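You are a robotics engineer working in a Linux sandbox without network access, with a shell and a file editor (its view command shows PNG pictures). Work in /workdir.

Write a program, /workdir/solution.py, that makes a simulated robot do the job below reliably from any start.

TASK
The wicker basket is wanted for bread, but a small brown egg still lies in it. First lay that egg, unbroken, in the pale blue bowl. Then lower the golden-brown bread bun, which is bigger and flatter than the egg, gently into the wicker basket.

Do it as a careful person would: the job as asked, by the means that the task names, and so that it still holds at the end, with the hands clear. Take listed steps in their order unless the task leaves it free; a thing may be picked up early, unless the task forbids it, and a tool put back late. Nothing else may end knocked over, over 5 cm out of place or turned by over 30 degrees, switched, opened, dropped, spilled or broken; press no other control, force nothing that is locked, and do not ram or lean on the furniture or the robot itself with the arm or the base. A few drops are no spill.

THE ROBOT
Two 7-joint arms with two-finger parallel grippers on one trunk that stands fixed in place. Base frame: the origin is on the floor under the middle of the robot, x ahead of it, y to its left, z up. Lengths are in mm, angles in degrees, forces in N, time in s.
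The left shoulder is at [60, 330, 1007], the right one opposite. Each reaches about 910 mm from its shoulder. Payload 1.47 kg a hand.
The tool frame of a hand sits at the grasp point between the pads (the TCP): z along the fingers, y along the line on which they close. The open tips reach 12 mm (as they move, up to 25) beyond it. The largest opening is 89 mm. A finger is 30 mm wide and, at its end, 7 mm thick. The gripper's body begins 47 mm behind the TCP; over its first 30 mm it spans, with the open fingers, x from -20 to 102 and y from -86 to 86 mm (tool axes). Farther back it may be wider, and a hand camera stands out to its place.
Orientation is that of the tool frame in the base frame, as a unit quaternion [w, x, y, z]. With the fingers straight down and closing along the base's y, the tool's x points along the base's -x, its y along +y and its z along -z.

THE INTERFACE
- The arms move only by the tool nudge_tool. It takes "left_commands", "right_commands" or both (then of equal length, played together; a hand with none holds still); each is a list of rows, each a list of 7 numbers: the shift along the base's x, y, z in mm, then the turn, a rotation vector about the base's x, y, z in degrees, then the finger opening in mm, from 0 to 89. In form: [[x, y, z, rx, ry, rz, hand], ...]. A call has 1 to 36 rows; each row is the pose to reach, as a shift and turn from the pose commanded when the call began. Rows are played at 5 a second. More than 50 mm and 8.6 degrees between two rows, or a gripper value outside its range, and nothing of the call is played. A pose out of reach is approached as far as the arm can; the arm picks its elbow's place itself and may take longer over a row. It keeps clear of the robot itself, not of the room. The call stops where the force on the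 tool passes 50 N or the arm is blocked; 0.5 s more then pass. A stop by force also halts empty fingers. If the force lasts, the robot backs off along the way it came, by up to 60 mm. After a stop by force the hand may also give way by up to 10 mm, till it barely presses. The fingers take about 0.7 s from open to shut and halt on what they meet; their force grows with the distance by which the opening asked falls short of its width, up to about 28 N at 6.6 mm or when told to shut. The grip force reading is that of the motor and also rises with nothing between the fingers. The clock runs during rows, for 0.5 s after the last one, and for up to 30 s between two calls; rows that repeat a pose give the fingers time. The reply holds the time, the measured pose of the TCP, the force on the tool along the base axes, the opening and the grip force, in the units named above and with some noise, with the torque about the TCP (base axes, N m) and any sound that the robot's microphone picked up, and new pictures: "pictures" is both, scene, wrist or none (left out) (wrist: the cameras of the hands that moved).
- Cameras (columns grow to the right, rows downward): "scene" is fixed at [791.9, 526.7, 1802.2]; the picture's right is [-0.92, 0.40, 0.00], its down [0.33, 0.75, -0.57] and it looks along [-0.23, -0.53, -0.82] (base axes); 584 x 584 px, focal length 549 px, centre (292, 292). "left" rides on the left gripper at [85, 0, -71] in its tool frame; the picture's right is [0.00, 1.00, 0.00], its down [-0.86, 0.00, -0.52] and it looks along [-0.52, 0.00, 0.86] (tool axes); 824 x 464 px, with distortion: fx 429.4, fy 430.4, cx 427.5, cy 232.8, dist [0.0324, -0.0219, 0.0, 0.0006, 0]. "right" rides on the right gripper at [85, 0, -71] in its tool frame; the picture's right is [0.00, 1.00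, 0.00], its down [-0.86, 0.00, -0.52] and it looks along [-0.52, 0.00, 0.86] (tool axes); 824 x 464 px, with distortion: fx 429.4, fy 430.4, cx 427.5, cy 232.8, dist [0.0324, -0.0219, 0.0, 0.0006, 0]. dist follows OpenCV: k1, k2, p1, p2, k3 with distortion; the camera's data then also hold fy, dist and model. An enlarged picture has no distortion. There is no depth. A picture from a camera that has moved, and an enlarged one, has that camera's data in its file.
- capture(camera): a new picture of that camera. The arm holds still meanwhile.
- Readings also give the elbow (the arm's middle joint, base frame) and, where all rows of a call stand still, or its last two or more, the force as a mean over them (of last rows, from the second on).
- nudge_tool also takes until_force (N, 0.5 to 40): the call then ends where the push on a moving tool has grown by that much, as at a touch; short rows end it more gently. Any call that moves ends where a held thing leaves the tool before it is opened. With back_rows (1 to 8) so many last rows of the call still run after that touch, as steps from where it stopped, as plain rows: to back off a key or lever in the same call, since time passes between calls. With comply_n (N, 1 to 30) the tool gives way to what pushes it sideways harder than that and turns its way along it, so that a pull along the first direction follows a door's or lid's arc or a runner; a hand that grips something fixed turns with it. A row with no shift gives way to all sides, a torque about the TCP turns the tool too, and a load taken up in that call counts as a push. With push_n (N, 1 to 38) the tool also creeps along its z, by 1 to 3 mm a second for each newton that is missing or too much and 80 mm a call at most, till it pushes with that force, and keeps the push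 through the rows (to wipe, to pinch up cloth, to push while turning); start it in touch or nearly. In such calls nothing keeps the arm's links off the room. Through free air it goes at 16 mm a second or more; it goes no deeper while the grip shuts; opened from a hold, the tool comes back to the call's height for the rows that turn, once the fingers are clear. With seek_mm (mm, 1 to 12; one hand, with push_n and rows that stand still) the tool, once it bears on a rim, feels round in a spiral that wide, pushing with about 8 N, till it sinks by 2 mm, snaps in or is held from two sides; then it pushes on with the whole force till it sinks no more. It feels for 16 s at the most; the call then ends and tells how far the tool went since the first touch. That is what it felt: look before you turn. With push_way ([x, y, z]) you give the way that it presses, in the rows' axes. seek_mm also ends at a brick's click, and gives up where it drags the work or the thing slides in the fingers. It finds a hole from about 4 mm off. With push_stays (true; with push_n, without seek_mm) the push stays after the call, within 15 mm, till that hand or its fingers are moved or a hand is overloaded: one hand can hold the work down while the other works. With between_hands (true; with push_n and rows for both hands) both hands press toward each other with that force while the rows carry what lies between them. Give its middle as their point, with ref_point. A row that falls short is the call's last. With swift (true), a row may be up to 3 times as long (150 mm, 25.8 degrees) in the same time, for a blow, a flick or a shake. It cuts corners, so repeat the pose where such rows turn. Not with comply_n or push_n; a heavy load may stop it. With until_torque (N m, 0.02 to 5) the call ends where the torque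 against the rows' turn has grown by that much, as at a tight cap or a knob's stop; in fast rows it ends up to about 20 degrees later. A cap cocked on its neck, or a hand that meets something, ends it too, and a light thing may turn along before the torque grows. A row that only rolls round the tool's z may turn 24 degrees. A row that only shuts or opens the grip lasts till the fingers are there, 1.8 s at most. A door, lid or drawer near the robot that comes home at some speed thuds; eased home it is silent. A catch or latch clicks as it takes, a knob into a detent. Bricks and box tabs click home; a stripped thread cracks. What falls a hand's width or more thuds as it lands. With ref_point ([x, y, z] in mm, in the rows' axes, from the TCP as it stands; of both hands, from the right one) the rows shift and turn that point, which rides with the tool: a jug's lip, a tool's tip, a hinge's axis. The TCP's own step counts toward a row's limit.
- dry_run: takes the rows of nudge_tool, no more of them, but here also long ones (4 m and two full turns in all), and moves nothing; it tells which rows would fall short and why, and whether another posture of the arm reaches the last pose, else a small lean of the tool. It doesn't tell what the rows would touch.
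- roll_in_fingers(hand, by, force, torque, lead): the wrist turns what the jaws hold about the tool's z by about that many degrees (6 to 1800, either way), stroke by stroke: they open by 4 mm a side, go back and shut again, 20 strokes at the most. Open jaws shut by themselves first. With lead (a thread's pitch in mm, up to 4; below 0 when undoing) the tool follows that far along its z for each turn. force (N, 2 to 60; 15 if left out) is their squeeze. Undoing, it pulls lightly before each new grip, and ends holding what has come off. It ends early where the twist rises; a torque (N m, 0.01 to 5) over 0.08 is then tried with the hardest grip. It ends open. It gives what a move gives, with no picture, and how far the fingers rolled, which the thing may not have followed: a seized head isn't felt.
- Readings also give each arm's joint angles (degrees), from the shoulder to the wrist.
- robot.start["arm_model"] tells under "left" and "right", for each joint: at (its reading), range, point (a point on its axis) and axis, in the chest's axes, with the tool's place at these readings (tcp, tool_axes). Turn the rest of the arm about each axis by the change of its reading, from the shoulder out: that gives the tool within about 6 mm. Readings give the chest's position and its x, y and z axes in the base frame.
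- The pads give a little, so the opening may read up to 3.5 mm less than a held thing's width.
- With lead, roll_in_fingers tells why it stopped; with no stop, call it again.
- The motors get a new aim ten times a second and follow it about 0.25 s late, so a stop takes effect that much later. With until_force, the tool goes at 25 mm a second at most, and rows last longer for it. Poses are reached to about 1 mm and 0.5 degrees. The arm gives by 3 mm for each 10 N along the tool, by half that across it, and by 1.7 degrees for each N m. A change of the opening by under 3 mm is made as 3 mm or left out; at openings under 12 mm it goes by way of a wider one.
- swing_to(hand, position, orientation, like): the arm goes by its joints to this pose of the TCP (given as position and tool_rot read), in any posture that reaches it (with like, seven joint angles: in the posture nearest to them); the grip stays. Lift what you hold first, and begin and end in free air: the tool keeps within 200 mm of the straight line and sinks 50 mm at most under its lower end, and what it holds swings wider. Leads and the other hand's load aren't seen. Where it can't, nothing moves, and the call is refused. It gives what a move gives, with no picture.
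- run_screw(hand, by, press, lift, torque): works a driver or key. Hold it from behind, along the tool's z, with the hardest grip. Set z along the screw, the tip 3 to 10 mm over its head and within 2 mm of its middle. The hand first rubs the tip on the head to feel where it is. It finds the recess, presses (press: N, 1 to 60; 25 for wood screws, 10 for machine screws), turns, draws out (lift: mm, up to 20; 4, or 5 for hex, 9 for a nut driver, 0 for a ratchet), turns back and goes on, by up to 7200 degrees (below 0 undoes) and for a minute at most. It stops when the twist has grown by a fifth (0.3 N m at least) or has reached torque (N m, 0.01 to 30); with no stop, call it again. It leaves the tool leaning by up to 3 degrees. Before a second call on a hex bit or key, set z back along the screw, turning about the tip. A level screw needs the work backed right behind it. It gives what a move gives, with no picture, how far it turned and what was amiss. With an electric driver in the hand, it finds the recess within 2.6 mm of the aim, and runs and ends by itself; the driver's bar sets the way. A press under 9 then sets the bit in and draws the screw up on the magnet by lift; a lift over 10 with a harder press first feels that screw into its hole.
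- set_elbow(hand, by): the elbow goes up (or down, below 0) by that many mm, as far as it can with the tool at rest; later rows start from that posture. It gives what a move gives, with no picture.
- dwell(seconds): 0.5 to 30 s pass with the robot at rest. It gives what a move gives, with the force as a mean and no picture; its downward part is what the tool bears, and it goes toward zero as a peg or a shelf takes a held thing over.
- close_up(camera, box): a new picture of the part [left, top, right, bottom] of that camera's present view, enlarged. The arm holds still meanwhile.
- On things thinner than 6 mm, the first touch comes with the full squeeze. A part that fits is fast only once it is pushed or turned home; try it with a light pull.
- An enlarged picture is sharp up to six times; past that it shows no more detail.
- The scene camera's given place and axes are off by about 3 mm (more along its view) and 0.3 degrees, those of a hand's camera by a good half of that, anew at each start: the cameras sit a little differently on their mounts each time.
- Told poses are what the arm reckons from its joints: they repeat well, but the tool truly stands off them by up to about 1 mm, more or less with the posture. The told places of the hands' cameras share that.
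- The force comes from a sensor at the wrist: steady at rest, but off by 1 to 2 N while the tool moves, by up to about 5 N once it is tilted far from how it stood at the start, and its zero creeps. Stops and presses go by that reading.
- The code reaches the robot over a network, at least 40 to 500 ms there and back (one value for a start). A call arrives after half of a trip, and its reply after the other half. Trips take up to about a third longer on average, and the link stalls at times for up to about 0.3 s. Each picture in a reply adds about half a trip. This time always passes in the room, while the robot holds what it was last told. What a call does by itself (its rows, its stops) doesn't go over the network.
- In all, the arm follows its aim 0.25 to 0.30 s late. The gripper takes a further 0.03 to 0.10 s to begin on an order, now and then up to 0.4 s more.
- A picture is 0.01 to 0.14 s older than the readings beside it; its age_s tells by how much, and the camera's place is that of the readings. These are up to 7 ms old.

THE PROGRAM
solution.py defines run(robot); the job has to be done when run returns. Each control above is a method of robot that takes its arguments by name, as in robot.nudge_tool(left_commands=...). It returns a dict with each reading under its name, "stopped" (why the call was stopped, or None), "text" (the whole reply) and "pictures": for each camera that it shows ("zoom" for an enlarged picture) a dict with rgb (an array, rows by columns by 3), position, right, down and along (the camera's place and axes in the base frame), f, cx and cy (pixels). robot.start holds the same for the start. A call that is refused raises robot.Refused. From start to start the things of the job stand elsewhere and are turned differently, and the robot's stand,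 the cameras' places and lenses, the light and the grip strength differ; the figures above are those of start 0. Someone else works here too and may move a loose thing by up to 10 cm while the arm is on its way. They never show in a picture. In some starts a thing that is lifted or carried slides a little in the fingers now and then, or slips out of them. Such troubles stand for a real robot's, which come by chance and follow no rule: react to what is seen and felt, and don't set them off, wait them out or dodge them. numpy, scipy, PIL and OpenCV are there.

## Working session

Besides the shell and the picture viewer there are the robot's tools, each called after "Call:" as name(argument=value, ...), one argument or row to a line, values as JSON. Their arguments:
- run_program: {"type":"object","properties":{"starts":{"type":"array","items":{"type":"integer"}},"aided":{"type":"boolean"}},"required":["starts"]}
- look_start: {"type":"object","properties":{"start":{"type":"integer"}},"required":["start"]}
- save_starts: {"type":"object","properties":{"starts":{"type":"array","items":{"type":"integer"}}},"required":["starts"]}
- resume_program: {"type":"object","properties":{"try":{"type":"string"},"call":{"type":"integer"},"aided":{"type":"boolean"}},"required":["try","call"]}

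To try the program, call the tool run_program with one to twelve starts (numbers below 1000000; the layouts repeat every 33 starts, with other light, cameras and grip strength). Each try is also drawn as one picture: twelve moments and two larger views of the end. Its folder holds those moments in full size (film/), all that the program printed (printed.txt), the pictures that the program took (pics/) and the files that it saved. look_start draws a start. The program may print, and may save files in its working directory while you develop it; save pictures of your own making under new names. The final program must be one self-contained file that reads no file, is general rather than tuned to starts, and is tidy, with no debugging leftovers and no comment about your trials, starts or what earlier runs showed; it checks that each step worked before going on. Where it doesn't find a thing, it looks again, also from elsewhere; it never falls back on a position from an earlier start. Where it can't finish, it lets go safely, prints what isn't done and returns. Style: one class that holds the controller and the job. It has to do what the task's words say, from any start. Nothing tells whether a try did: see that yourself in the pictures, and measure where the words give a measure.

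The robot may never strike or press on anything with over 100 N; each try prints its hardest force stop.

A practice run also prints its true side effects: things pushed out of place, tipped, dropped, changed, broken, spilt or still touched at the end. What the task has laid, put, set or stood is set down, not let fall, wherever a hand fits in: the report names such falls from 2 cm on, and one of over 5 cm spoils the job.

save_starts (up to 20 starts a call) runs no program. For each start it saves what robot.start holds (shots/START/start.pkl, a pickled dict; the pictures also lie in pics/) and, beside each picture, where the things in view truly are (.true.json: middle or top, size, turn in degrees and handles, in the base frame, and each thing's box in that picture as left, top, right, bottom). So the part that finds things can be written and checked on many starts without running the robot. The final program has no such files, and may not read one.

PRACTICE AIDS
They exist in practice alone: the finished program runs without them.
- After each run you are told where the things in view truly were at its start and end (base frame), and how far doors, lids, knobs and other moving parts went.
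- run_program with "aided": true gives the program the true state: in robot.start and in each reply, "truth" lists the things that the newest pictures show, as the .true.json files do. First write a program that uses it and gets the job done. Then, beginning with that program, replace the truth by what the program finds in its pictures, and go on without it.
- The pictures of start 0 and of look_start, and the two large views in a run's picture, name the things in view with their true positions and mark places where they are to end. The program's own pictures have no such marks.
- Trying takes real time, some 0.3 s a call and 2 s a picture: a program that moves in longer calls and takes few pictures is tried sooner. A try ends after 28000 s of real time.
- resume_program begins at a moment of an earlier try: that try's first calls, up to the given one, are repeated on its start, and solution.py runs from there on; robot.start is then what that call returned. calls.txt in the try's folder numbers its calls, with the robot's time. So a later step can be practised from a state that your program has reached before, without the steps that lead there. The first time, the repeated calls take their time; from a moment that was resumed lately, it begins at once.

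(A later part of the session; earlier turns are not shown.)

```bash
cd /workdir; mkdir -p dev; cat > dev/tab.py <<'E'
import pickle, json, numpy as np, cv2,sys
def load(i):
    s=pickle.load(open(f'/workdir/shots/{i}/start.pkl','rb'))
    t={}
    for c in ['left','right','scene']:
        for th in json.load(open(f'/workdir/shots/{i}/pics/000_{c}.true.json'))['things']:
            t.setdefault(th['name'],{}).update({k:v for k,v in th.items() if k!='box'})
            t[th['name']]['box_'+c]=th.get('box')
    return s,t
if __name__=='__main__':
    for i in range(40):
        s,t=load(i)
        print(i,'L',s['left_position'],'R',s['right_position'],'cam',s['pictures']['scene']['position'],s['pictures']['scene']['f'], s['chest position'])
        for n,th in t.items():
            print('    ',n,{k:v for k,v in th.items() if k not in('name',) and not k.startswith('box')})
E
python3 dev/tab.py
```

```text
0 L [377.1, 106.7, 1239.8] R [344.0, -186.3, 1230.3] cam [ 791.9  526.7 1802.2] 549.4 [-0.1, 0.1, 1007.0]
     egg {'centre': [661.0, 46.0, 935.0], 'size': [43.0, 43.0, 57.0], 'yaw': -86.0, 'tilt': 98, 'foot_top_z': [904.0, 967.0]}
     blue bowl {'centre': [706.0, -309.0, 935.0], 'size': [124.0, 118.0, 49.0], 'yaw': 153.0, 'tilt': 0, 'foot_top_z': [910.0, 959.0]}
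     bun {'centre': [788.0, 275.0, 928.0], 'corners': [[800.0, 239.0, 929.0], [827.0, 289.0, 928.0], [774.0, 313.0, 927.0], [748.0, 263.0, 927.0]], 'top_z': 948.0}
     wicker basket {'centre': [668.0, 20.0, 960.0], 'size': [244.0, 244.0, 101.0], 'yaw': 180.0, 'tilt': 0, 'foot_top_z': [910.0, 1011.0]}
1 L [385.8, 66.1, 1201.8] R [336.7, -200.2, 1265.4] cam [ 786.4 -620.2 1682.2] 641.4 [0.1, 0.0, 1007.1]
     egg {'centre': [629.0, -50.0, 935.0], 'size': [43.0, 43.0, 57.0], 'yaw': -94.0, 'tilt': 98, 'foot_top_z': [904.0, 967.0]}
     blue bowl {'centre': [688.0, -326.0, 935.0], 'size': [124.0, 118.0, 49.0], 'yaw': -89.0, 'tilt': 0, 'foot_top_z': [910.0, 959.0]}
     bun {'centre': [610.0, 174.0, 928.0], 'corners': [[580.0, 145.0, 927.0], [638.0, 148.0, 929.0], [639.0, 205.0, 928.0], [580.0, 202.0, 927.0]], 'top_z': 948.0}
     wicker basket {'centre': [637.0, -80.0, 960.0], 'size': [244.0, 244.0, 101.0], 'yaw': -180.0, 'tilt': 0, 'foot_top_z': [910.0, 1011.0]}
2 L [388.5, 49.0, 1290.1] R [341.6, -191.6, 1277.1] cam [ 426.1 -617.1 1875.1] 557.7 [-0.1, -0.1, 1007.1]
     egg {'centre': [690.0, -90.0, 935.0], 'size': [43.0, 43.0, 57.0], 'yaw': -83.0, 'tilt': 98, 'foot_top_z': [904.0, 967.0]}
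     blue bowl {'centre': [541.0, -354.0, 935.0], 'size': [124.0, 118.0, 49.0], 'yaw': 52.0, 'tilt': 0, 'foot_top_z': [910.0, 959.0]}
     bun {'centre': [817.0, 279.0, 928.0], 'corners': [[803.0, 241.0, 927.0], [856.0, 263.0, 927.0], [830.0, 315.0, 929.0], [777.0, 293.0, 928.0]], 'top_z': 948.0}
     wicker basket {'centre': [700.0, -118.0, 960.0], 'size': [244.0, 244.0, 101.0], 'yaw': 180.0, 'tilt': 0, 'foot_top_z': [910.0, 1011.0]}
3 L [460.0, 49.4, 1240.4] R [301.0, -251.0, 1222.3] cam [ 868.3  583.8 2151.4] 802.3 [-0.1, 0.0, 1007.1]
     egg {'centre': [740.0, -109.0, 935.0], 'size': [43.0, 43.0, 57.0], 'yaw': -83.0, 'tilt': 98, 'foot_top_z': [904.0, 967.0]}
     blue bowl {'centre': [597.0, -401.0, 935.0], 'size': [124.0, 118.0, 49.0], 'yaw': -122.0, 'tilt': 0, 'foot_top_z': [910.0, 959.0]}
     bun {'centre': [575.0, 235.0, 928.0], 'corners': [[585.0, 195.0, 928.0], [614.0, 245.0, 927.0], [566.0, 276.0, 927.0], [537.0, 229.0, 926.0]], 'top_z': 948.0}
     wicker basket {'centre': [750.0, -137.0, 960.0], 'size': [244.0, 244.0, 101.0], 'yaw': 180.0, 'tilt': 0, 'foot_top_z': [910.0, 1011.0]}
4 L [356.5, 162.2, 1260.4] R [286.1, -143.7, 1274.9] cam [ 688.   713.3 1589.3] 581.9 [-0.3, 0.3, 1007.1]
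     egg {'centre': [690.0, 108.0, 935.0], 'size': [43.0, 43.0, 57.0], 'yaw': -83.0, 'tilt': 98, 'foot_top_z': [904.0, 967.0]}
     blue bowl {'centre': [681.0, -243.0, 935.0], 'size': [124.0, 118.0, 49.0], 'yaw': -88.0, 'tilt': 0, 'foot_top_z': [910.0, 959.0]}
     bun {'centre': [565.0, 338.0, 928.0], 'corners': [[565.0, 299.0, 929.0], [608.0, 337.0, 928.0], [566.0, 378.0, 927.0], [524.0, 340.0, 927.0]], 'top_z': 948.0}
     wicker basket {'centre': [700.0, 80.0, 960.0], 'size': [244.0, 244.0, 101.0], 'yaw': 180.0, 'tilt': 0, 'foot_top_z': [910.0, 1011.0]}
5 L [310.9, 78.6, 1277.5] R [325.9, -215.4, 1284.7] cam [ 674.3  608.9 1707.9] 581.6 [-0.1, 0.1, 1007.0]
     egg {'centre': [635.0, 48.0, 935.0], 'size': [43.0, 43.0, 57.0], 'yaw': -89.0, 'tilt': 98, 'foot_top_z': [904.0, 967.0]}
     blue bowl {'centre': [714.0, -316.0, 935.0], 'size': [124.0, 118.0, 49.0], 'yaw': 142.0, 'tilt': 0, 'foot_top_z': [910.0, 959.0]}
     bun {'centre': [763.0, 235.0, 928.0], 'corners': [[736.0, 205.0, 927.0], [793.0, 207.0, 927.0], [788.0, 265.0, 929.0], [731.0, 263.0, 928.0]], 'top_z': 948.0}
     wicker basket {'centre': [644.0, 20.0, 960.0], 'size': [244.0, 244.0, 101.0], 'yaw': 180.0, 'tilt': 0, 'foot_top_z': [910.0, 1011.0]}
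6 L [356.8, 161.3, 1226.8] R [296.0, -123.5, 1277.1] cam [ 690.1  508.7 1850.2] 599.9 [-0.0, 0.2, 1007.0]
     egg {'centre': [741.0, -2.0, 935.0], 'size': [43.0, 43.0, 57.0], 'yaw': -83.0, 'tilt': 98, 'foot_top_z': [904.0, 967.0]}
     blue bowl {'centre': [717.0, -245.0, 935.0], 'size': [124.0, 118.0, 49.0], 'yaw': 95.0, 'tilt': 0, 'foot_top_z': [910.0, 959.0]}
     bun {'centre': [825.0, 261.0, 928.0], 'corners': [[806.0, 224.0, 929.0], [863.0, 249.0, 927.0], [839.0, 300.0, 927.0], [790.0, 277.0, 926.0]], 'top_z': 948.0}
     wicker basket {'centre': [751.0, -30.0, 960.0], 'size': [244.0, 244.0, 101.0], 'yaw': 180.0, 'tilt': 0, 'foot_top_z': [910.0, 1011.0]}
7 L [301.8, 107.1, 1278.6] R [323.9, -219.7, 1226.8] cam [ 832.8  628.2 2082.4] 802.3 [0.0, -0.1, 1007.0]
     egg {'centre': [835.0, 48.0, 935.0], 'size': [43.0, 43.0, 57.0], 'yaw': -83.0, 'tilt': 98, 'foot_top_z': [904.0, 967.0]}
     blue bowl {'centre': [756.0, -305.0, 935.0], 'size': [124.0, 118.0, 49.0], 'yaw': 126.0, 'tilt': 0, 'foot_top_z': [910.0, 959.0]}
     bun {'centre': [631.0, 117.0, 928.0], 'corners': [[634.0, 76.0, 927.0], [670.0, 118.0, 926.0], [634.0, 159.0, 929.0], [591.0, 113.0, 927.0]], 'top_z': 948.0}
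     wicker basket {'centre': [845.0, 20.0, 960.0], 'size': [244.0, 244.0, 101.0], 'yaw': 180.0, 'tilt': 0, 'foot_top_z': [910.0, 1011.0]}
8 L [310.8, 77.8, 1262.6] R [350.7, -175.1, 1265.7] cam [ 594.  -754.8 1613.1] 622.9 [0.2, 0.2, 1007.0]
     egg {'centre': [617.0, -8.0, 935.0], 'size': [43.0, 43.0, 57.0], 'yaw': -89.0, 'tilt': 109, 'foot_top_z': [904.0, 967.0]}
     blue bowl {'centre': [737.0, -315.0, 935.0], 'size': [124.0, 118.0, 49.0], 'yaw': -94.0, 'tilt': 0, 'foot_top_z': [910.0, 959.0]}
     bun {'centre': [527.0, 280.0, 928.0], 'corners': [[497.0, 251.0, 927.0], [555.0, 254.0, 929.0], [556.0, 311.0, 928.0], [498.0, 308.0, 927.0]], 'top_z': 948.0}
     wicker basket {'centre': [630.0, -30.0, 960.0], 'size': [244.0, 244.0, 101.0], 'yaw': 180.0, 'tilt': 0, 'foot_top_z': [910.0, 1011.0]}
9 L [359.8, 153.5, 1232.4] R [344.1, -186.3, 1201.8] cam [ 923.9  865.2 1893.4] 802.3 [-0.0, -0.0, 1007.0]
     egg {'centre': [655.0, 47.0, 935.0], 'size': [43.0, 43.0, 57.0], 'yaw': -85.0, 'tilt': 98, 'foot_top_z': [904.0, 967.0]}
     blue bowl {'centre': [676.0, -331.0, 935.0], 'size': [124.0, 118.0, 49.0], 'yaw': -180.0, 'tilt': 0, 'foot_top_z': [910.0, 959.0]}
     bun {'centre': [542.0, 326.0, 928.0], 'corners': [[565.0, 292.0, 927.0], [575.0, 346.0, 926.0], [523.0, 364.0, 929.0], [509.0, 303.0, 927.0]], 'top_z': 948.0}
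     wicker basket {'centre': [662.0, 20.0, 960.0], 'size': [244.0, 244.0, 101.0], 'yaw': 180.0, 'tilt': 0, 'foot_top_z': [910.0, 1011.0]}
10 L [382.5, 81.5, 1224.3] R [341.8, -191.5, 1247.9] cam [ 902.   602.7 2053.3] 802.3 [0.0, -0.0, 1007.0]
     egg {'centre': [690.0, -69.0, 935.0], 'size': [43.0, 43.0, 57.0], 'yaw': -83.0, 'tilt': 98, 'foot_top_z': [904.0, 967.0]}
     blue bowl {'centre': [770.0, -340.0, 935.0], 'size': [124.0, 118.0, 49.0], 'yaw': -176.0, 'tilt': 0, 'foot_top_z': [910.0, 959.0]}
     bun {'centre': [861.0, 95.0, 928.0], 'corners': [[889.0, 63.0, 928.0], [892.0, 121.0, 927.0], [835.0, 127.0, 927.0], [832.0, 70.0, 929.0]], 'top_z': 948.0}
     wicker basket {'centre': [700.0, -97.0, 960.0], 'size': [244.0, 244.0, 101.0], 'yaw': 180.0, 'tilt': 0, 'foot_top_z': [910.0, 1011.0]}
11 L [291.8, 131.9, 1284.7] R [353.7, -166.5, 1201.3] cam [ 911.9  356.2 1818.8] 549.1 [0.1, 0.0, 1007.0]
     egg {'centre': [610.0, 49.0, 935.0], 'size': [43.0, 43.0, 57.0], 'yaw': -97.0, 'tilt': 98, 'foot_top_z': [904.0, 967.0]}
     blue bowl {'centre': [629.0, -251.0, 935.0], 'size': [124.0, 118.0, 49.0], 'yaw': 149.0, 'tilt': 0, 'foot_top_z': [910.0, 959.0]}
     bun {'centre': [604.0, 349.0, 928.0], 'corners': [[621.0, 311.0, 928.0], [640.0, 366.0, 927.0], [587.0, 387.0, 927.0], [569.0, 333.0, 929.0]], 'top_z': 948.0}
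     wicker basket {'centre': [617.0, 20.0, 960.0], 'size': [244.0, 244.0, 101.0], 'yaw': 180.0, 'tilt': 0, 'foot_top_z': [910.0, 1011.0]}
12 L [314.3, 61.7, 1277.2] R [257.4, -191.0, 1320.8] cam [ 632.3  547.9 1756.7] 570.7 [0.0, -0.1, 1006.9]
     egg {'centre': [690.0, -96.0, 935.0], 'size': [43.0, 43.0, 57.0], 'yaw': -83.0, 'tilt': 98, 'foot_top_z': [904.0, 967.0]}
     blue bowl {'centre': [876.0, -340.0, 935.0], 'size': [124.0, 118.0, 49.0], 'yaw': 112.0, 'tilt': 0, 'foot_top_z': [910.0, 959.0]}
     bun {'centre': [759.0, 233.0, 928.0], 'corners': [[746.0, 193.0, 929.0], [799.0, 227.0, 927.0], [767.0, 274.0, 927.0], [721.0, 243.0, 926.0]], 'top_z': 948.0}
     wicker basket {'centre': [700.0, -124.0, 960.0], 'size': [244.0, 244.0, 101.0], 'yaw': 180.0, 'tilt': 0, 'foot_top_z': [910.0, 1011.0]}
13 L [310.5, 76.7, 1276.0] R [276.3, -162.2, 1314.3] cam [ 408.4 -745.9 1709.9] 699.9 [0.0, -0.0, 1006.8]
     egg {'centre': [690.0, -86.0, 935.0], 'size': [43.0, 43.0, 57.0], 'yaw': -83.0, 'tilt': 98, 'foot_top_z': [904.0, 967.0]}
     blue bowl {'centre': [699.0, -359.0, 935.0], 'size': [124.0, 118.0, 49.0], 'yaw': 3.0, 'tilt': 0, 'foot_top_z': [910.0, 959.0]}
     bun {'centre': [754.0, 134.0, 928.0], 'corners': [[731.0, 103.0, 929.0], [788.0, 108.0, 928.0], [779.0, 166.0, 927.0], [722.0, 160.0, 927.0]], 'top_z': 948.0}
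     wicker basket {'centre': [700.0, -114.0, 960.0], 'size': [244.0, 244.0, 101.0], 'yaw': 180.0, 'tilt': 0, 'foot_top_z': [910.0, 1011.0]}
14 L [312.5, 71.2, 1281.6] R [289.1, -265.1, 1269.9] cam [  968.7 -1021.   1911.1] 802.3 [-0.1, 0.0, 1007.0]
     egg {'centre': [690.0, -145.0, 935.0], 'size': [43.0, 43.0, 57.0], 'yaw': -83.0, 'tilt': 98, 'foot_top_z': [904.0, 967.0]}
     blue bowl {'centre': [701.0, -383.0, 935.0], 'size': [124.0, 118.0, 49.0], 'yaw': -101.0, 'tilt': 0, 'foot_top_z': [910.0, 959.0]}
     bun {'centre': [829.0, 106.0, 928.0], 'corners': [[796.0, 79.0, 929.0], [859.0, 79.0, 927.0], [858.0, 136.0, 927.0], [803.0, 134.0, 926.0]], 'top_z': 948.0}
     wicker basket {'centre': [700.0, -173.0, 960.0], 'size': [244.0, 244.0, 101.0], 'yaw': -180.0, 'tilt': 0, 'foot_top_z': [910.0, 1011.0]}
15 L [386.3, 61.2, 1201.8] R [289.4, -263.7, 1244.3] cam [ 713.9 -650.1 1812.5] 640.7 [-0.2, 0.1, 1006.8]
     egg {'centre': [740.0, -136.0, 935.0], 'size': [43.0, 43.0, 57.0], 'yaw': -83.0, 'tilt': 98, 'foot_top_z': [904.0, 967.0]}
     blue bowl {'centre': [608.0, -395.0, 935.0], 'size': [124.0, 118.0, 49.0], 'yaw': -154.0, 'tilt': 0, 'foot_top_z': [910.0, 959.0]}
     bun {'centre': [766.0, 110.0, 928.0], 'corners': [[758.0, 70.0, 927.0], [804.0, 104.0, 929.0], [773.0, 152.0, 928.0], [726.0, 117.0, 927.0]], 'top_z': 948.0}
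     wicker basket {'centre': [750.0, -164.0, 960.0], 'size': [244.0, 244.0, 101.0], 'yaw': 180.0, 'tilt': 0, 'foot_top_z': [910.0, 1011.0]}
16 L [373.1, 119.3, 1232.5] R [279.3, -156.2, 1279.9] cam [ 549.7 -554.5 1830.2] 558.0 [0.1, -0.1, 1006.9]
     egg {'centre': [690.0, -6.0, 935.0], 'size': [43.0, 43.0, 57.0], 'yaw': -83.0, 'tilt': 98, 'foot_top_z': [904.0, 967.0]}
     blue bowl {'centre': [769.0, -282.0, 935.0], 'size': [124.0, 118.0, 49.0], 'yaw': 149.0, 'tilt': 0, 'foot_top_z': [910.0, 959.0]}
     bun {'centre': [520.0, 360.0, 928.0], 'corners': [[494.0, 326.0, 929.0], [555.0, 340.0, 927.0], [542.0, 395.0, 927.0], [488.0, 381.0, 926.0]], 'top_z': 948.0}
     wicker basket {'centre': [700.0, -34.0, 960.0], 'size': [244.0, 244.0, 101.0], 'yaw': 180.0, 'tilt': 0, 'foot_top_z': [910.0, 1011.0]}
17 L [306.1, 94.0, 1288.7] R [294.7, -123.2, 1270.6] cam [ 563.3 -526.6 1762.5] 524.5 [0.0, -0.0, 1007.0]
     egg {'centre': [827.0, -2.0, 935.0], 'size': [43.0, 43.0, 57.0], 'yaw': -83.0, 'tilt': 98, 'foot_top_z': [904.0, 967.0]}
     blue bowl {'centre': [587.0, -161.0, 935.0], 'size': [124.0, 118.0, 49.0], 'yaw': -158.0, 'tilt': 0, 'foot_top_z': [910.0, 959.0]}
     bun {'centre': [649.0, 203.0, 928.0], 'corners': [[654.0, 162.0, 927.0], [688.0, 209.0, 929.0], [644.0, 245.0, 928.0], [609.0, 197.0, 927.0]], 'top_z': 948.0}
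     wicker basket {'centre': [837.0, -30.0, 960.0], 'size': [244.0, 244.0, 101.0], 'yaw': 180.0, 'tilt': 0, 'foot_top_z': [910.0, 1011.0]}
18 L [269.2, 173.3, 1300.5] R [303.8, -101.2, 1261.3] cam [ 701.4  568.5 1740.2] 574.0 [-0.0, -0.3, 1007.1]
     egg {'centre': [690.0, 156.0, 935.0], 'size': [43.0, 43.0, 57.0], 'yaw': -83.0, 'tilt': 98, 'foot_top_z': [904.0, 967.0]}
     blue bowl {'centre': [695.0, -123.0, 935.0], 'size': [124.0, 118.0, 49.0], 'yaw': 24.0, 'tilt': 0, 'foot_top_z': [910.0, 959.0]}
     bun {'centre': [641.0, 320.0, 928.0], 'corners': [[644.0, 279.0, 927.0], [680.0, 324.0, 929.0], [638.0, 362.0, 928.0], [601.0, 316.0, 927.0]], 'top_z': 948.0}
     wicker basket {'centre': [700.0, 128.0, 960.0], 'size': [244.0, 244.0, 101.0], 'yaw': 180.0, 'tilt': 0, 'foot_top_z': [910.0, 1011.0]}
19 L [385.8, 66.0, 1202.1] R [312.5, -235.6, 1254.7] cam [ 961.2  379.8 1785.2] 541.4 [0.1, 0.0, 1007.1]
     egg {'centre': [806.0, -52.0, 935.0], 'size': [43.0, 43.0, 57.0], 'yaw': -83.0, 'tilt': 98, 'foot_top_z': [904.0, 967.0]}
     blue bowl {'centre': [782.0, -380.0, 935.0], 'size': [124.0, 118.0, 49.0], 'yaw': 162.0, 'tilt': 0, 'foot_top_z': [910.0, 959.0]}
     bun {'centre': [787.0, 208.0, 928.0], 'corners': [[777.0, 169.0, 927.0], [827.0, 197.0, 927.0], [796.0, 246.0, 929.0], [746.0, 218.0, 928.0]], 'top_z': 948.0}
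     wicker basket {'centre': [816.0, -80.0, 960.0], 'size': [244.0, 244.0, 101.0], 'yaw': -180.0, 'tilt': 0, 'foot_top_z': [910.0, 1011.0]}
20 L [381.2, 87.9, 1223.7] R [318.1, -228.0, 1248.8] cam [ 689.6  442.2 1862.5] 631.8 [0.1, -0.0, 1007.0]
     egg {'centre': [791.0, -52.0, 935.0], 'size': [43.0, 43.0, 57.0], 'yaw': -83.0, 'tilt': 98, 'foot_top_z': [904.0, 967.0]}
     blue bowl {'centre': [681.0, -330.0, 935.0], 'size': [124.0, 118.0, 49.0], 'yaw': 85.0, 'tilt': 0, 'foot_top_z': [910.0, 959.0]}
     bun {'centre': [907.0, 170.0, 928.0], 'corners': [[888.0, 134.0, 927.0], [943.0, 149.0, 927.0], [927.0, 202.0, 926.0], [869.0, 189.0, 928.0]], 'top_z': 948.0}
     wicker basket {'centre': [801.0, -80.0, 960.0], 'size': [244.0, 244.0, 101.0], 'yaw': -180.0, 'tilt': 0, 'foot_top_z': [910.0, 1011.0]}
21 L [388.4, 51.2, 1277.2] R [254.4, -194.9, 1304.8] cam [ 734.7  285.5 1783.9] 568.0 [0.0, 0.0, 1007.0]
     egg {'centre': [740.0, -116.0, 935.0], 'size': [43.0, 43.0, 57.0], 'yaw': -83.0, 'tilt': 98, 'foot_top_z': [904.0, 967.0]}
     blue bowl {'centre': [680.0, -384.0, 935.0], 'size': [124.0, 118.0, 49.0], 'yaw': -180.0, 'tilt': 0, 'foot_top_z': [910.0, 959.0]}
     bun {'centre': [578.0, 58.0, 928.0], 'corners': [[580.0, 15.0, 929.0], [617.0, 66.0, 927.0], [571.0, 99.0, 927.0], [539.0, 53.0, 926.0]], 'top_z': 948.0}
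     wicker basket {'centre': [750.0, -144.0, 960.0], 'size': [244.0, 244.0, 101.0], 'yaw': 180.0, 'tilt': 0, 'foot_top_z': [910.0, 1011.0]}
22 L [301.3, 109.5, 1264.1] R [275.3, -164.3, 1312.3] cam [ 757.3  547.7 1736.7] 564.6 [-0.1, -0.2, 1007.1]
     egg {'centre': [690.0, -12.0, 935.0], 'size': [43.0, 43.0, 57.0], 'yaw': -83.0, 'tilt': 98, 'foot_top_z': [904.0, 967.0]}
     blue bowl {'centre': [641.0, -336.0, 935.0], 'size': [124.0, 118.0, 49.0], 'yaw': 27.0, 'tilt': 0, 'foot_top_z': [910.0, 959.0]}
     bun {'centre': [807.0, 181.0, 928.0], 'corners': [[815.0, 140.0, 927.0], [845.0, 190.0, 929.0], [798.0, 222.0, 928.0], [768.0, 172.0, 927.0]], 'top_z': 948.0}
     wicker basket {'centre': [700.0, -40.0, 960.0], 'size': [244.0, 244.0, 101.0], 'yaw': 180.0, 'tilt': 0, 'foot_top_z': [910.0, 1011.0]}
23 L [382.4, 80.6, 1223.7] R [339.1, -195.8, 1233.9] cam [ 802.  -805.9 1588.8] 620.0 [0.0, -0.2, 1007.1]
     egg {'centre': [690.0, -39.0, 935.0], 'size': [43.0, 43.0, 57.0], 'yaw': -83.0, 'tilt': 98, 'foot_top_z': [904.0, 967.0]}
     blue bowl {'centre': [538.0, -368.0, 935.0], 'size': [124.0, 118.0, 49.0], 'yaw': 129.0, 'tilt': 0, 'foot_top_z': [910.0, 959.0]}
     bun {'centre': [564.0, 172.0, 928.0], 'corners': [[554.0, 132.0, 927.0], [601.0, 161.0, 926.0], [579.0, 212.0, 929.0], [525.0, 181.0, 927.0]], 'top_z': 948.0}
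     wicker basket {'centre': [700.0, -67.0, 960.0], 'size': [244.0, 244.0, 101.0], 'yaw': 180.0, 'tilt': 0, 'foot_top_z': [910.0, 1011.0]}
24 L [290.1, 135.3, 1270.0] R [280.3, -155.2, 1306.7] cam [ 875.3  372.3 1799. ] 530.0 [0.0, -0.1, 1006.9]
     egg {'centre': [635.0, 48.0, 935.0], 'size': [43.0, 43.0, 57.0], 'yaw': -89.0, 'tilt': 98, 'foot_top_z': [904.0, 967.0]}
     blue bowl {'centre': [783.0, -228.0, 935.0], 'size': [124.0, 118.0, 49.0], 'yaw': -161.0, 'tilt': 0, 'foot_top_z': [910.0, 959.0]}
     bun {'centre': [631.0, 273.0, 928.0], 'corners': [[604.0, 242.0, 928.0], [662.0, 247.0, 927.0], [660.0, 304.0, 927.0], [602.0, 299.0, 929.0]], 'top_z': 948.0}
     wicker basket {'centre': [644.0, 20.0, 960.0], 'size': [244.0, 244.0, 101.0], 'yaw': 180.0, 'tilt': 0, 'foot_top_z': [910.0, 1011.0]}
25 L [362.5, 147.3, 1225.7] R [280.9, -153.5, 1289.5] cam [ 630.4  638.  1703.7] 552.0 [0.0, 0.1, 1007.3]
     egg {'centre': [758.0, 48.0, 935.0], 'size': [43.0, 43.0, 57.0], 'yaw': -83.0, 'tilt': 98, 'foot_top_z': [904.0, 967.0]}
     blue bowl {'centre': [679.0, -277.0, 935.0], 'size': [124.0, 118.0, 49.0], 'yaw': -20.0, 'tilt': 0, 'foot_top_z': [910.0, 959.0]}
     bun {'centre': [674.0, 318.0, 928.0], 'corners': [[688.0, 279.0, 928.0], [712.0, 332.0, 927.0], [661.0, 358.0, 927.0], [637.0, 305.0, 929.0]], 'top_z': 948.0}
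     wicker basket {'centre': [768.0, 20.0, 960.0], 'size': [244.0, 244.0, 101.0], 'yaw': 180.0, 'tilt': 0, 'foot_top_z': [910.0, 1011.0]}
26 L [302.2, 105.7, 1292.4] R [270.1, -171.5, 1324.3] cam [ 847.8 -646.6 1775.4] 598.7 [-0.0, 0.1, 1007.2]
     egg {'centre': [642.0, -1.0, 935.0], 'size': [43.0, 43.0, 57.0], 'yaw': -96.0, 'tilt': 98, 'foot_top_z': [904.0, 967.0]}
     blue bowl {'centre': [702.0, -364.0, 935.0], 'size': [124.0, 118.0, 49.0], 'yaw': 5.0, 'tilt': 0, 'foot_top_z': [910.0, 959.0]}
     bun {'centre': [754.0, 176.0, 928.0], 'corners': [[772.0, 138.0, 929.0], [788.0, 198.0, 927.0], [733.0, 212.0, 927.0], [721.0, 158.0, 926.0]], 'top_z': 948.0}
     wicker basket {'centre': [650.0, -30.0, 960.0], 'size': [244.0, 244.0, 101.0], 'yaw': 180.0, 'tilt': 0, 'foot_top_z': [910.0, 1011.0]}
27 L [459.3, 59.2, 1242.9] R [315.0, -232.4, 1266.3] cam [ 754.8 -979.6 2003. ] 802.3 [0.1, -0.2, 1007.0]
     egg {'centre': [690.0, -85.0, 935.0], 'size': [43.0, 43.0, 57.0], 'yaw': -83.0, 'tilt': 98, 'foot_top_z': [904.0, 967.0]}
     blue bowl {'centre': [809.0, -364.0, 935.0], 'size': [124.0, 118.0, 49.0], 'yaw': -92.0, 'tilt': 0, 'foot_top_z': [910.0, 959.0]}
     bun {'centre': [828.0, 116.0, 928.0], 'corners': [[810.0, 78.0, 928.0], [865.0, 99.0, 927.0], [847.0, 153.0, 927.0], [795.0, 135.0, 926.0]], 'top_z': 948.0}
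     wicker basket {'centre': [700.0, -113.0, 960.0], 'size': [244.0, 244.0, 101.0], 'yaw': -180.0, 'tilt': 0, 'foot_top_z': [910.0, 1011.0]}
28 L [290.2, 137.0, 1309.8] R [365.4, -141.0, 1202.1] cam [ 714.3 -535.9 1838.1] 639.3 [-0.0, 0.1, 1006.9]
     egg {'centre': [826.0, 48.0, 935.0], 'size': [43.0, 43.0, 57.0], 'yaw': -83.0, 'tilt': 98, 'foot_top_z': [904.0, 967.0]}
     blue bowl {'centre': [819.0, -223.0, 935.0], 'size': [124.0, 118.0, 49.0], 'yaw': -161.0, 'tilt': 0, 'foot_top_z': [910.0, 959.0]}
     bun {'centre': [869.0, 340.0, 928.0], 'corners': [[842.0, 308.0, 928.0], [900.0, 315.0, 927.0], [897.0, 371.0, 927.0], [842.0, 367.0, 926.0]], 'top_z': 948.0}
     wicker basket {'centre': [836.0, 20.0, 960.0], 'size': [244.0, 244.0, 101.0], 'yaw': 180.0, 'tilt': 0, 'foot_top_z': [910.0, 1011.0]}
29 L [378.6, 100.0, 1223.8] R [274.4, -165.6, 1307.8] cam [ 793.5 -724.8 1644.3] 623.2 [0.1, 0.1, 1007.2]
     egg {'centre': [735.0, -2.0, 935.0], 'size': [43.0, 43.0, 57.0], 'yaw': -83.0, 'tilt': 98, 'foot_top_z': [904.0, 967.0]}
     blue bowl {'centre': [634.0, -333.0, 935.0], 'size': [124.0, 118.0, 49.0], 'yaw': 57.0, 'tilt': 0, 'foot_top_z': [910.0, 959.0]}
     bun {'centre': [681.0, 302.0, 928.0], 'corners': [[684.0, 264.0, 926.0], [724.0, 303.0, 929.0], [675.0, 342.0, 927.0], [640.0, 297.0, 927.0]], 'top_z': 948.0}
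     wicker basket {'centre': [745.0, -30.0, 960.0], 'size': [244.0, 244.0, 101.0], 'yaw': 180.0, 'tilt': 0, 'foot_top_z': [910.0, 1011.0]}
30 L [369.1, 131.7, 1202.2] R [361.9, -148.4, 1247.8] cam [ 605.5  521.5 1810.1] 636.7 [0.1, 0.1, 1007.1]
     egg {'centre': [740.0, 32.0, 935.0], 'size': [43.0, 43.0, 57.0], 'yaw': -83.0, 'tilt': 98, 'foot_top_z': [904.0, 967.0]}
     blue bowl {'centre': [734.0, -218.0, 935.0], 'size': [124.0, 118.0, 49.0], 'yaw': 0.0, 'tilt': 0, 'foot_top_z': [910.0, 959.0]}
     bun {'centre': [858.0, 228.0, 928.0], 'corners': [[853.0, 187.0, 927.0], [897.0, 225.0, 929.0], [862.0, 270.0, 928.0], [818.0, 232.0, 927.0]], 'top_z': 948.0}
     wicker basket {'centre': [750.0, 4.0, 960.0], 'size': [244.0, 244.0, 101.0], 'yaw': -180.0, 'tilt': 0, 'foot_top_z': [910.0, 1011.0]}
31 L [461.4, 38.6, 1243.9] R [310.5, -239.4, 1293.0] cam [ 856.5 -673.2 1714.5] 618.7 [0.1, -0.0, 1007.2]
     egg {'centre': [650.0, -61.0, 938.0], 'size': [43.0, 43.0, 57.0], 'yaw': -90.0, 'tilt': 77, 'foot_top_z': [910.0, 967.0]}
     blue bowl {'centre': [687.0, -413.0, 935.0], 'size': [124.0, 118.0, 49.0], 'yaw': -85.0, 'tilt': 0, 'foot_top_z': [910.0, 959.0]}
     bun {'centre': [665.0, 162.0, 928.0], 'corners': [[653.0, 125.0, 929.0], [705.0, 148.0, 928.0], [679.0, 200.0, 927.0], [627.0, 177.0, 927.0]], 'top_z': 948.0}
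     wicker basket {'centre': [651.0, -80.0, 960.0], 'size': [244.0, 244.0, 101.0], 'yaw': 180.0, 'tilt': 0, 'foot_top_z': [910.0, 1011.0]}
32 L [462.8, 19.6, 1225.7] R [237.0, -216.5, 1312.4] cam [ 876.6  542.9 2114.1] 802.3 [-0.1, -0.0, 1006.9]
     egg {'centre': [690.0, -168.0, 935.0], 'size': [43.0, 43.0, 57.0], 'yaw': -83.0, 'tilt': 98, 'foot_top_z': [904.0, 967.0]}
     blue bowl {'centre': [740.0, -415.0, 935.0], 'size': [124.0, 118.0, 49.0], 'yaw': -162.0, 'tilt': 0, 'foot_top_z': [910.0, 959.0]}
     bun {'centre': [824.0, 87.0, 928.0], 'corners': [[837.0, 47.0, 928.0], [862.0, 101.0, 927.0], [811.0, 127.0, 927.0], [787.0, 74.0, 929.0]], 'top_z': 948.0}
     wicker basket {'centre': [700.0, -196.0, 960.0], 'size': [244.0, 244.0, 101.0], 'yaw': 180.0, 'tilt': 0, 'foot_top_z': [910.0, 1011.0]}
33 L [362.1, 149.8, 1255.5] R [294.3, -126.8, 1264.4] cam [ 656.9  567.5 1809.8] 569.9 [0.1, 0.1, 1007.0]
     egg {'centre': [661.0, 46.0, 935.0], 'size': [43.0, 43.0, 57.0], 'yaw': -86.0, 'tilt': 98, 'foot_top_z': [904.0, 967.0]}
     blue bowl {'centre': [706.0, -309.0, 935.0], 'size': [124.0, 118.0, 49.0], 'yaw': 153.0, 'tilt': 0, 'foot_top_z': [910.0, 959.0]}
     bun {'centre': [787.0, 276.0, 928.0], 'corners': [[800.0, 239.0, 929.0], [827.0, 289.0, 928.0], [774.0, 314.0, 927.0], [748.0, 263.0, 927.0]], 'top_z': 948.0}
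     wicker basket {'centre': [668.0, 20.0, 960.0], 'size': [244.0, 244.0, 101.0], 'yaw': -180.0, 'tilt': 0, 'foot_top_z': [910.0, 1011.0]}
34 L [311.6, 73.9, 1268.7] R [272.3, -168.0, 1320.4] cam [ 507.6 -618.1 1755.9] 618.4 [-0.1, -0.0, 1007.0]
     egg {'centre': [629.0, -50.0, 935.0], 'size': [43.0, 43.0, 57.0], 'yaw': -94.0, 'tilt': 98, 'foot_top_z': [904.0, 967.0]}
     blue bowl {'centre': [688.0, -326.0, 935.0], 'size': [124.0, 118.0, 49.0], 'yaw': -89.0, 'tilt': 0, 'foot_top_z': [910.0, 959.0]}
     bun {'centre': [610.0, 174.0, 928.0], 'corners': [[580.0, 145.0, 927.0], [638.0, 148.0, 929.0], [639.0, 205.0, 928.0], [580.0, 202.0, 927.0]], 'top_z': 948.0}
     wicker basket {'centre': [637.0, -80.0, 960.0], 'size': [244.0, 244.0, 101.0], 'yaw': 180.0, 'tilt': 0, 'foot_top_z': [910.0, 1011.0]}
35 L [376.6, 107.9, 1223.6] R [271.7, -170.0, 1300.1] cam [ 745.5 -879.8 1580.5] 636.3 [0.0, 0.0, 1006.9]
     egg {'centre': [690.0, -90.0, 935.0], 'size': [43.0, 43.0, 57.0], 'yaw': -83.0, 'tilt': 98, 'foot_top_z': [904.0, 967.0]}
     blue bowl {'centre': [541.0, -354.0, 935.0], 'size': [124.0, 118.0, 49.0], 'yaw': 52.0, 'tilt': 0, 'foot_top_z': [910.0, 959.0]}
     bun {'centre': [817.0, 279.0, 928.0], 'corners': [[803.0, 241.0, 927.0], [856.0, 263.0, 927.0], [830.0, 315.0, 929.0], [777.0, 293.0, 928.0]], 'top_z': 948.0}
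     wicker basket {'centre': [700.0, -118.0, 960.0], 'size': [244.0, 244.0, 101.0], 'yaw': 180.0, 'tilt': 0, 'foot_top_z': [910.0, 1011.0]}
36 L [382.1, 87.2, 1223.9] R [300.2, -250.7, 1275.7] cam [ 813.8 -844.6 1607. ] 650.7 [-0.0, -0.0, 1007.0]
     egg {'centre': [740.0, -109.0, 935.0], 'size': [43.0, 43.0, 57.0], 'yaw': -83.0, 'tilt': 98, 'foot_top_z': [904.0, 967.0]}
     blue bowl {'centre': [597.0, -401.0, 935.0], 'size': [124.0, 118.0, 49.0], 'yaw': -122.0, 'tilt': 0, 'foot_top_z': [910.0, 959.0]}
     bun {'centre': [575.0, 236.0, 928.0], 'corners': [[585.0, 195.0, 928.0], [614.0, 246.0, 927.0], [566.0, 276.0, 927.0], [536.0, 229.0, 926.0]], 'top_z': 948.0}
     wicker basket {'centre': [750.0, -137.0, 960.0], 'size': [244.0, 244.0, 101.0], 'yaw': 180.0, 'tilt': 0, 'foot_top_z': [910.0, 1011.0]}
37 L [281.7, 152.7, 1293.4] R [373.4, -118.1, 1227.5] cam [ 692.5 -646.7 1582.1] 600.0 [0.1, 0.1, 1007.0]
     egg {'centre': [690.0, 108.0, 935.0], 'size': [43.0, 43.0, 57.0], 'yaw': -83.0, 'tilt': 98, 'foot_top_z': [904.0, 967.0]}
     blue bowl {'centre': [681.0, -243.0, 935.0], 'size': [124.0, 118.0, 49.0], 'yaw': -88.0, 'tilt': 0, 'foot_top_z': [910.0, 959.0]}
     bun {'centre': [565.0, 338.0, 928.0], 'corners': [[565.0, 299.0, 929.0], [608.0, 337.0, 928.0], [566.0, 378.0, 927.0], [524.0, 340.0, 927.0]], 'top_z': 948.0}
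     wicker basket {'centre': [700.0, 80.0, 960.0], 'size': [244.0, 244.0, 101.0], 'yaw': 180.0, 'tilt': 0, 'foot_top_z': [910.0, 1011.0]}
38 L [368.9, 131.3, 1202.1] R [351.0, -173.0, 1202.5] cam [ 828.2 -732.  1649.6] 686.5 [-0.0, -0.0, 1007.0]
     egg {'centre': [635.0, 49.0, 935.0], 'size': [43.0, 43.0, 57.0], 'yaw': -88.0, 'tilt': 98, 'foot_top_z': [904.0, 967.0]}
     blue bowl {'centre': [714.0, -316.0, 935.0], 'size': [124.0, 118.0, 49.0], 'yaw': 142.0, 'tilt': 0, 'foot_top_z': [910.0, 959.0]}
     bun {'centre': [763.0, 236.0, 928.0], 'corners': [[736.0, 205.0, 927.0], [793.0, 208.0, 927.0], [788.0, 265.0, 929.0], [731.0, 263.0, 928.0]], 'top_z': 948.0}
     wicker basket {'centre': [644.0, 20.0, 960.0], 'size': [244.0, 244.0, 101.0], 'yaw': -180.0, 'tilt': 0, 'foot_top_z': [910.0, 1011.0]}
39 L [302.8, 103.4, 1297.5] R [363.9, -144.9, 1226.5] cam [ 268.4 -693.5 1596.7] 789.8 [0.1, -0.0, 1007.0]
     egg {'centre': [741.0, -2.0, 935.0], 'size': [43.0, 43.0, 57.0], 'yaw': -83.0, 'tilt': 98, 'foot_top_z': [904.0, 967.0]}
     blue bowl {'centre': [717.0, -245.0, 935.0], 'size': [124.0, 118.0, 49.0], 'yaw': 95.0, 'tilt': 0, 'foot_top_z': [910.0, 959.0]}
     bun {'centre': [825.0, 261.0, 928.0], 'corners': [[806.0, 224.0, 929.0], [863.0, 249.0, 927.0], [839.0, 300.0, 927.0], [790.0, 277.0, 926.0]], 'top_z': 948.0}
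     wicker basket {'centre': [751.0, -30.0, 960.0], 'size': [244.0, 244.0, 101.0], 'yaw': 180.0, 'tilt': 0, 'foot_top_z': [910.0, 1011.0]}
```

```bash
cd /workdir; cat > dev/mont.py <<'E'
import sys; sys.path.insert(0,'/workdir/dev')
from tab import *
from PIL import Image
for k in range(3):
    ims=[]
    for i in range(k*12,k*12+12):
        s,t=load(i); im=s['pictures']['scene']['rgb'].copy()
        im=cv2.resize(im,(480,480),interpolation=cv2.INTER_AREA)
        cv2.putText(im,str(i),(5,20),0,0.7,(255,255,0),2); ims.append(im)
    Image.fromarray(np.vstack([np.hstack(ims[r*4:r*4+4]) for r in range(3)])).save(f'/workdir/dev/scenes{k}.png')
E
python3 dev/mont.py
```

```text
(no output)
```

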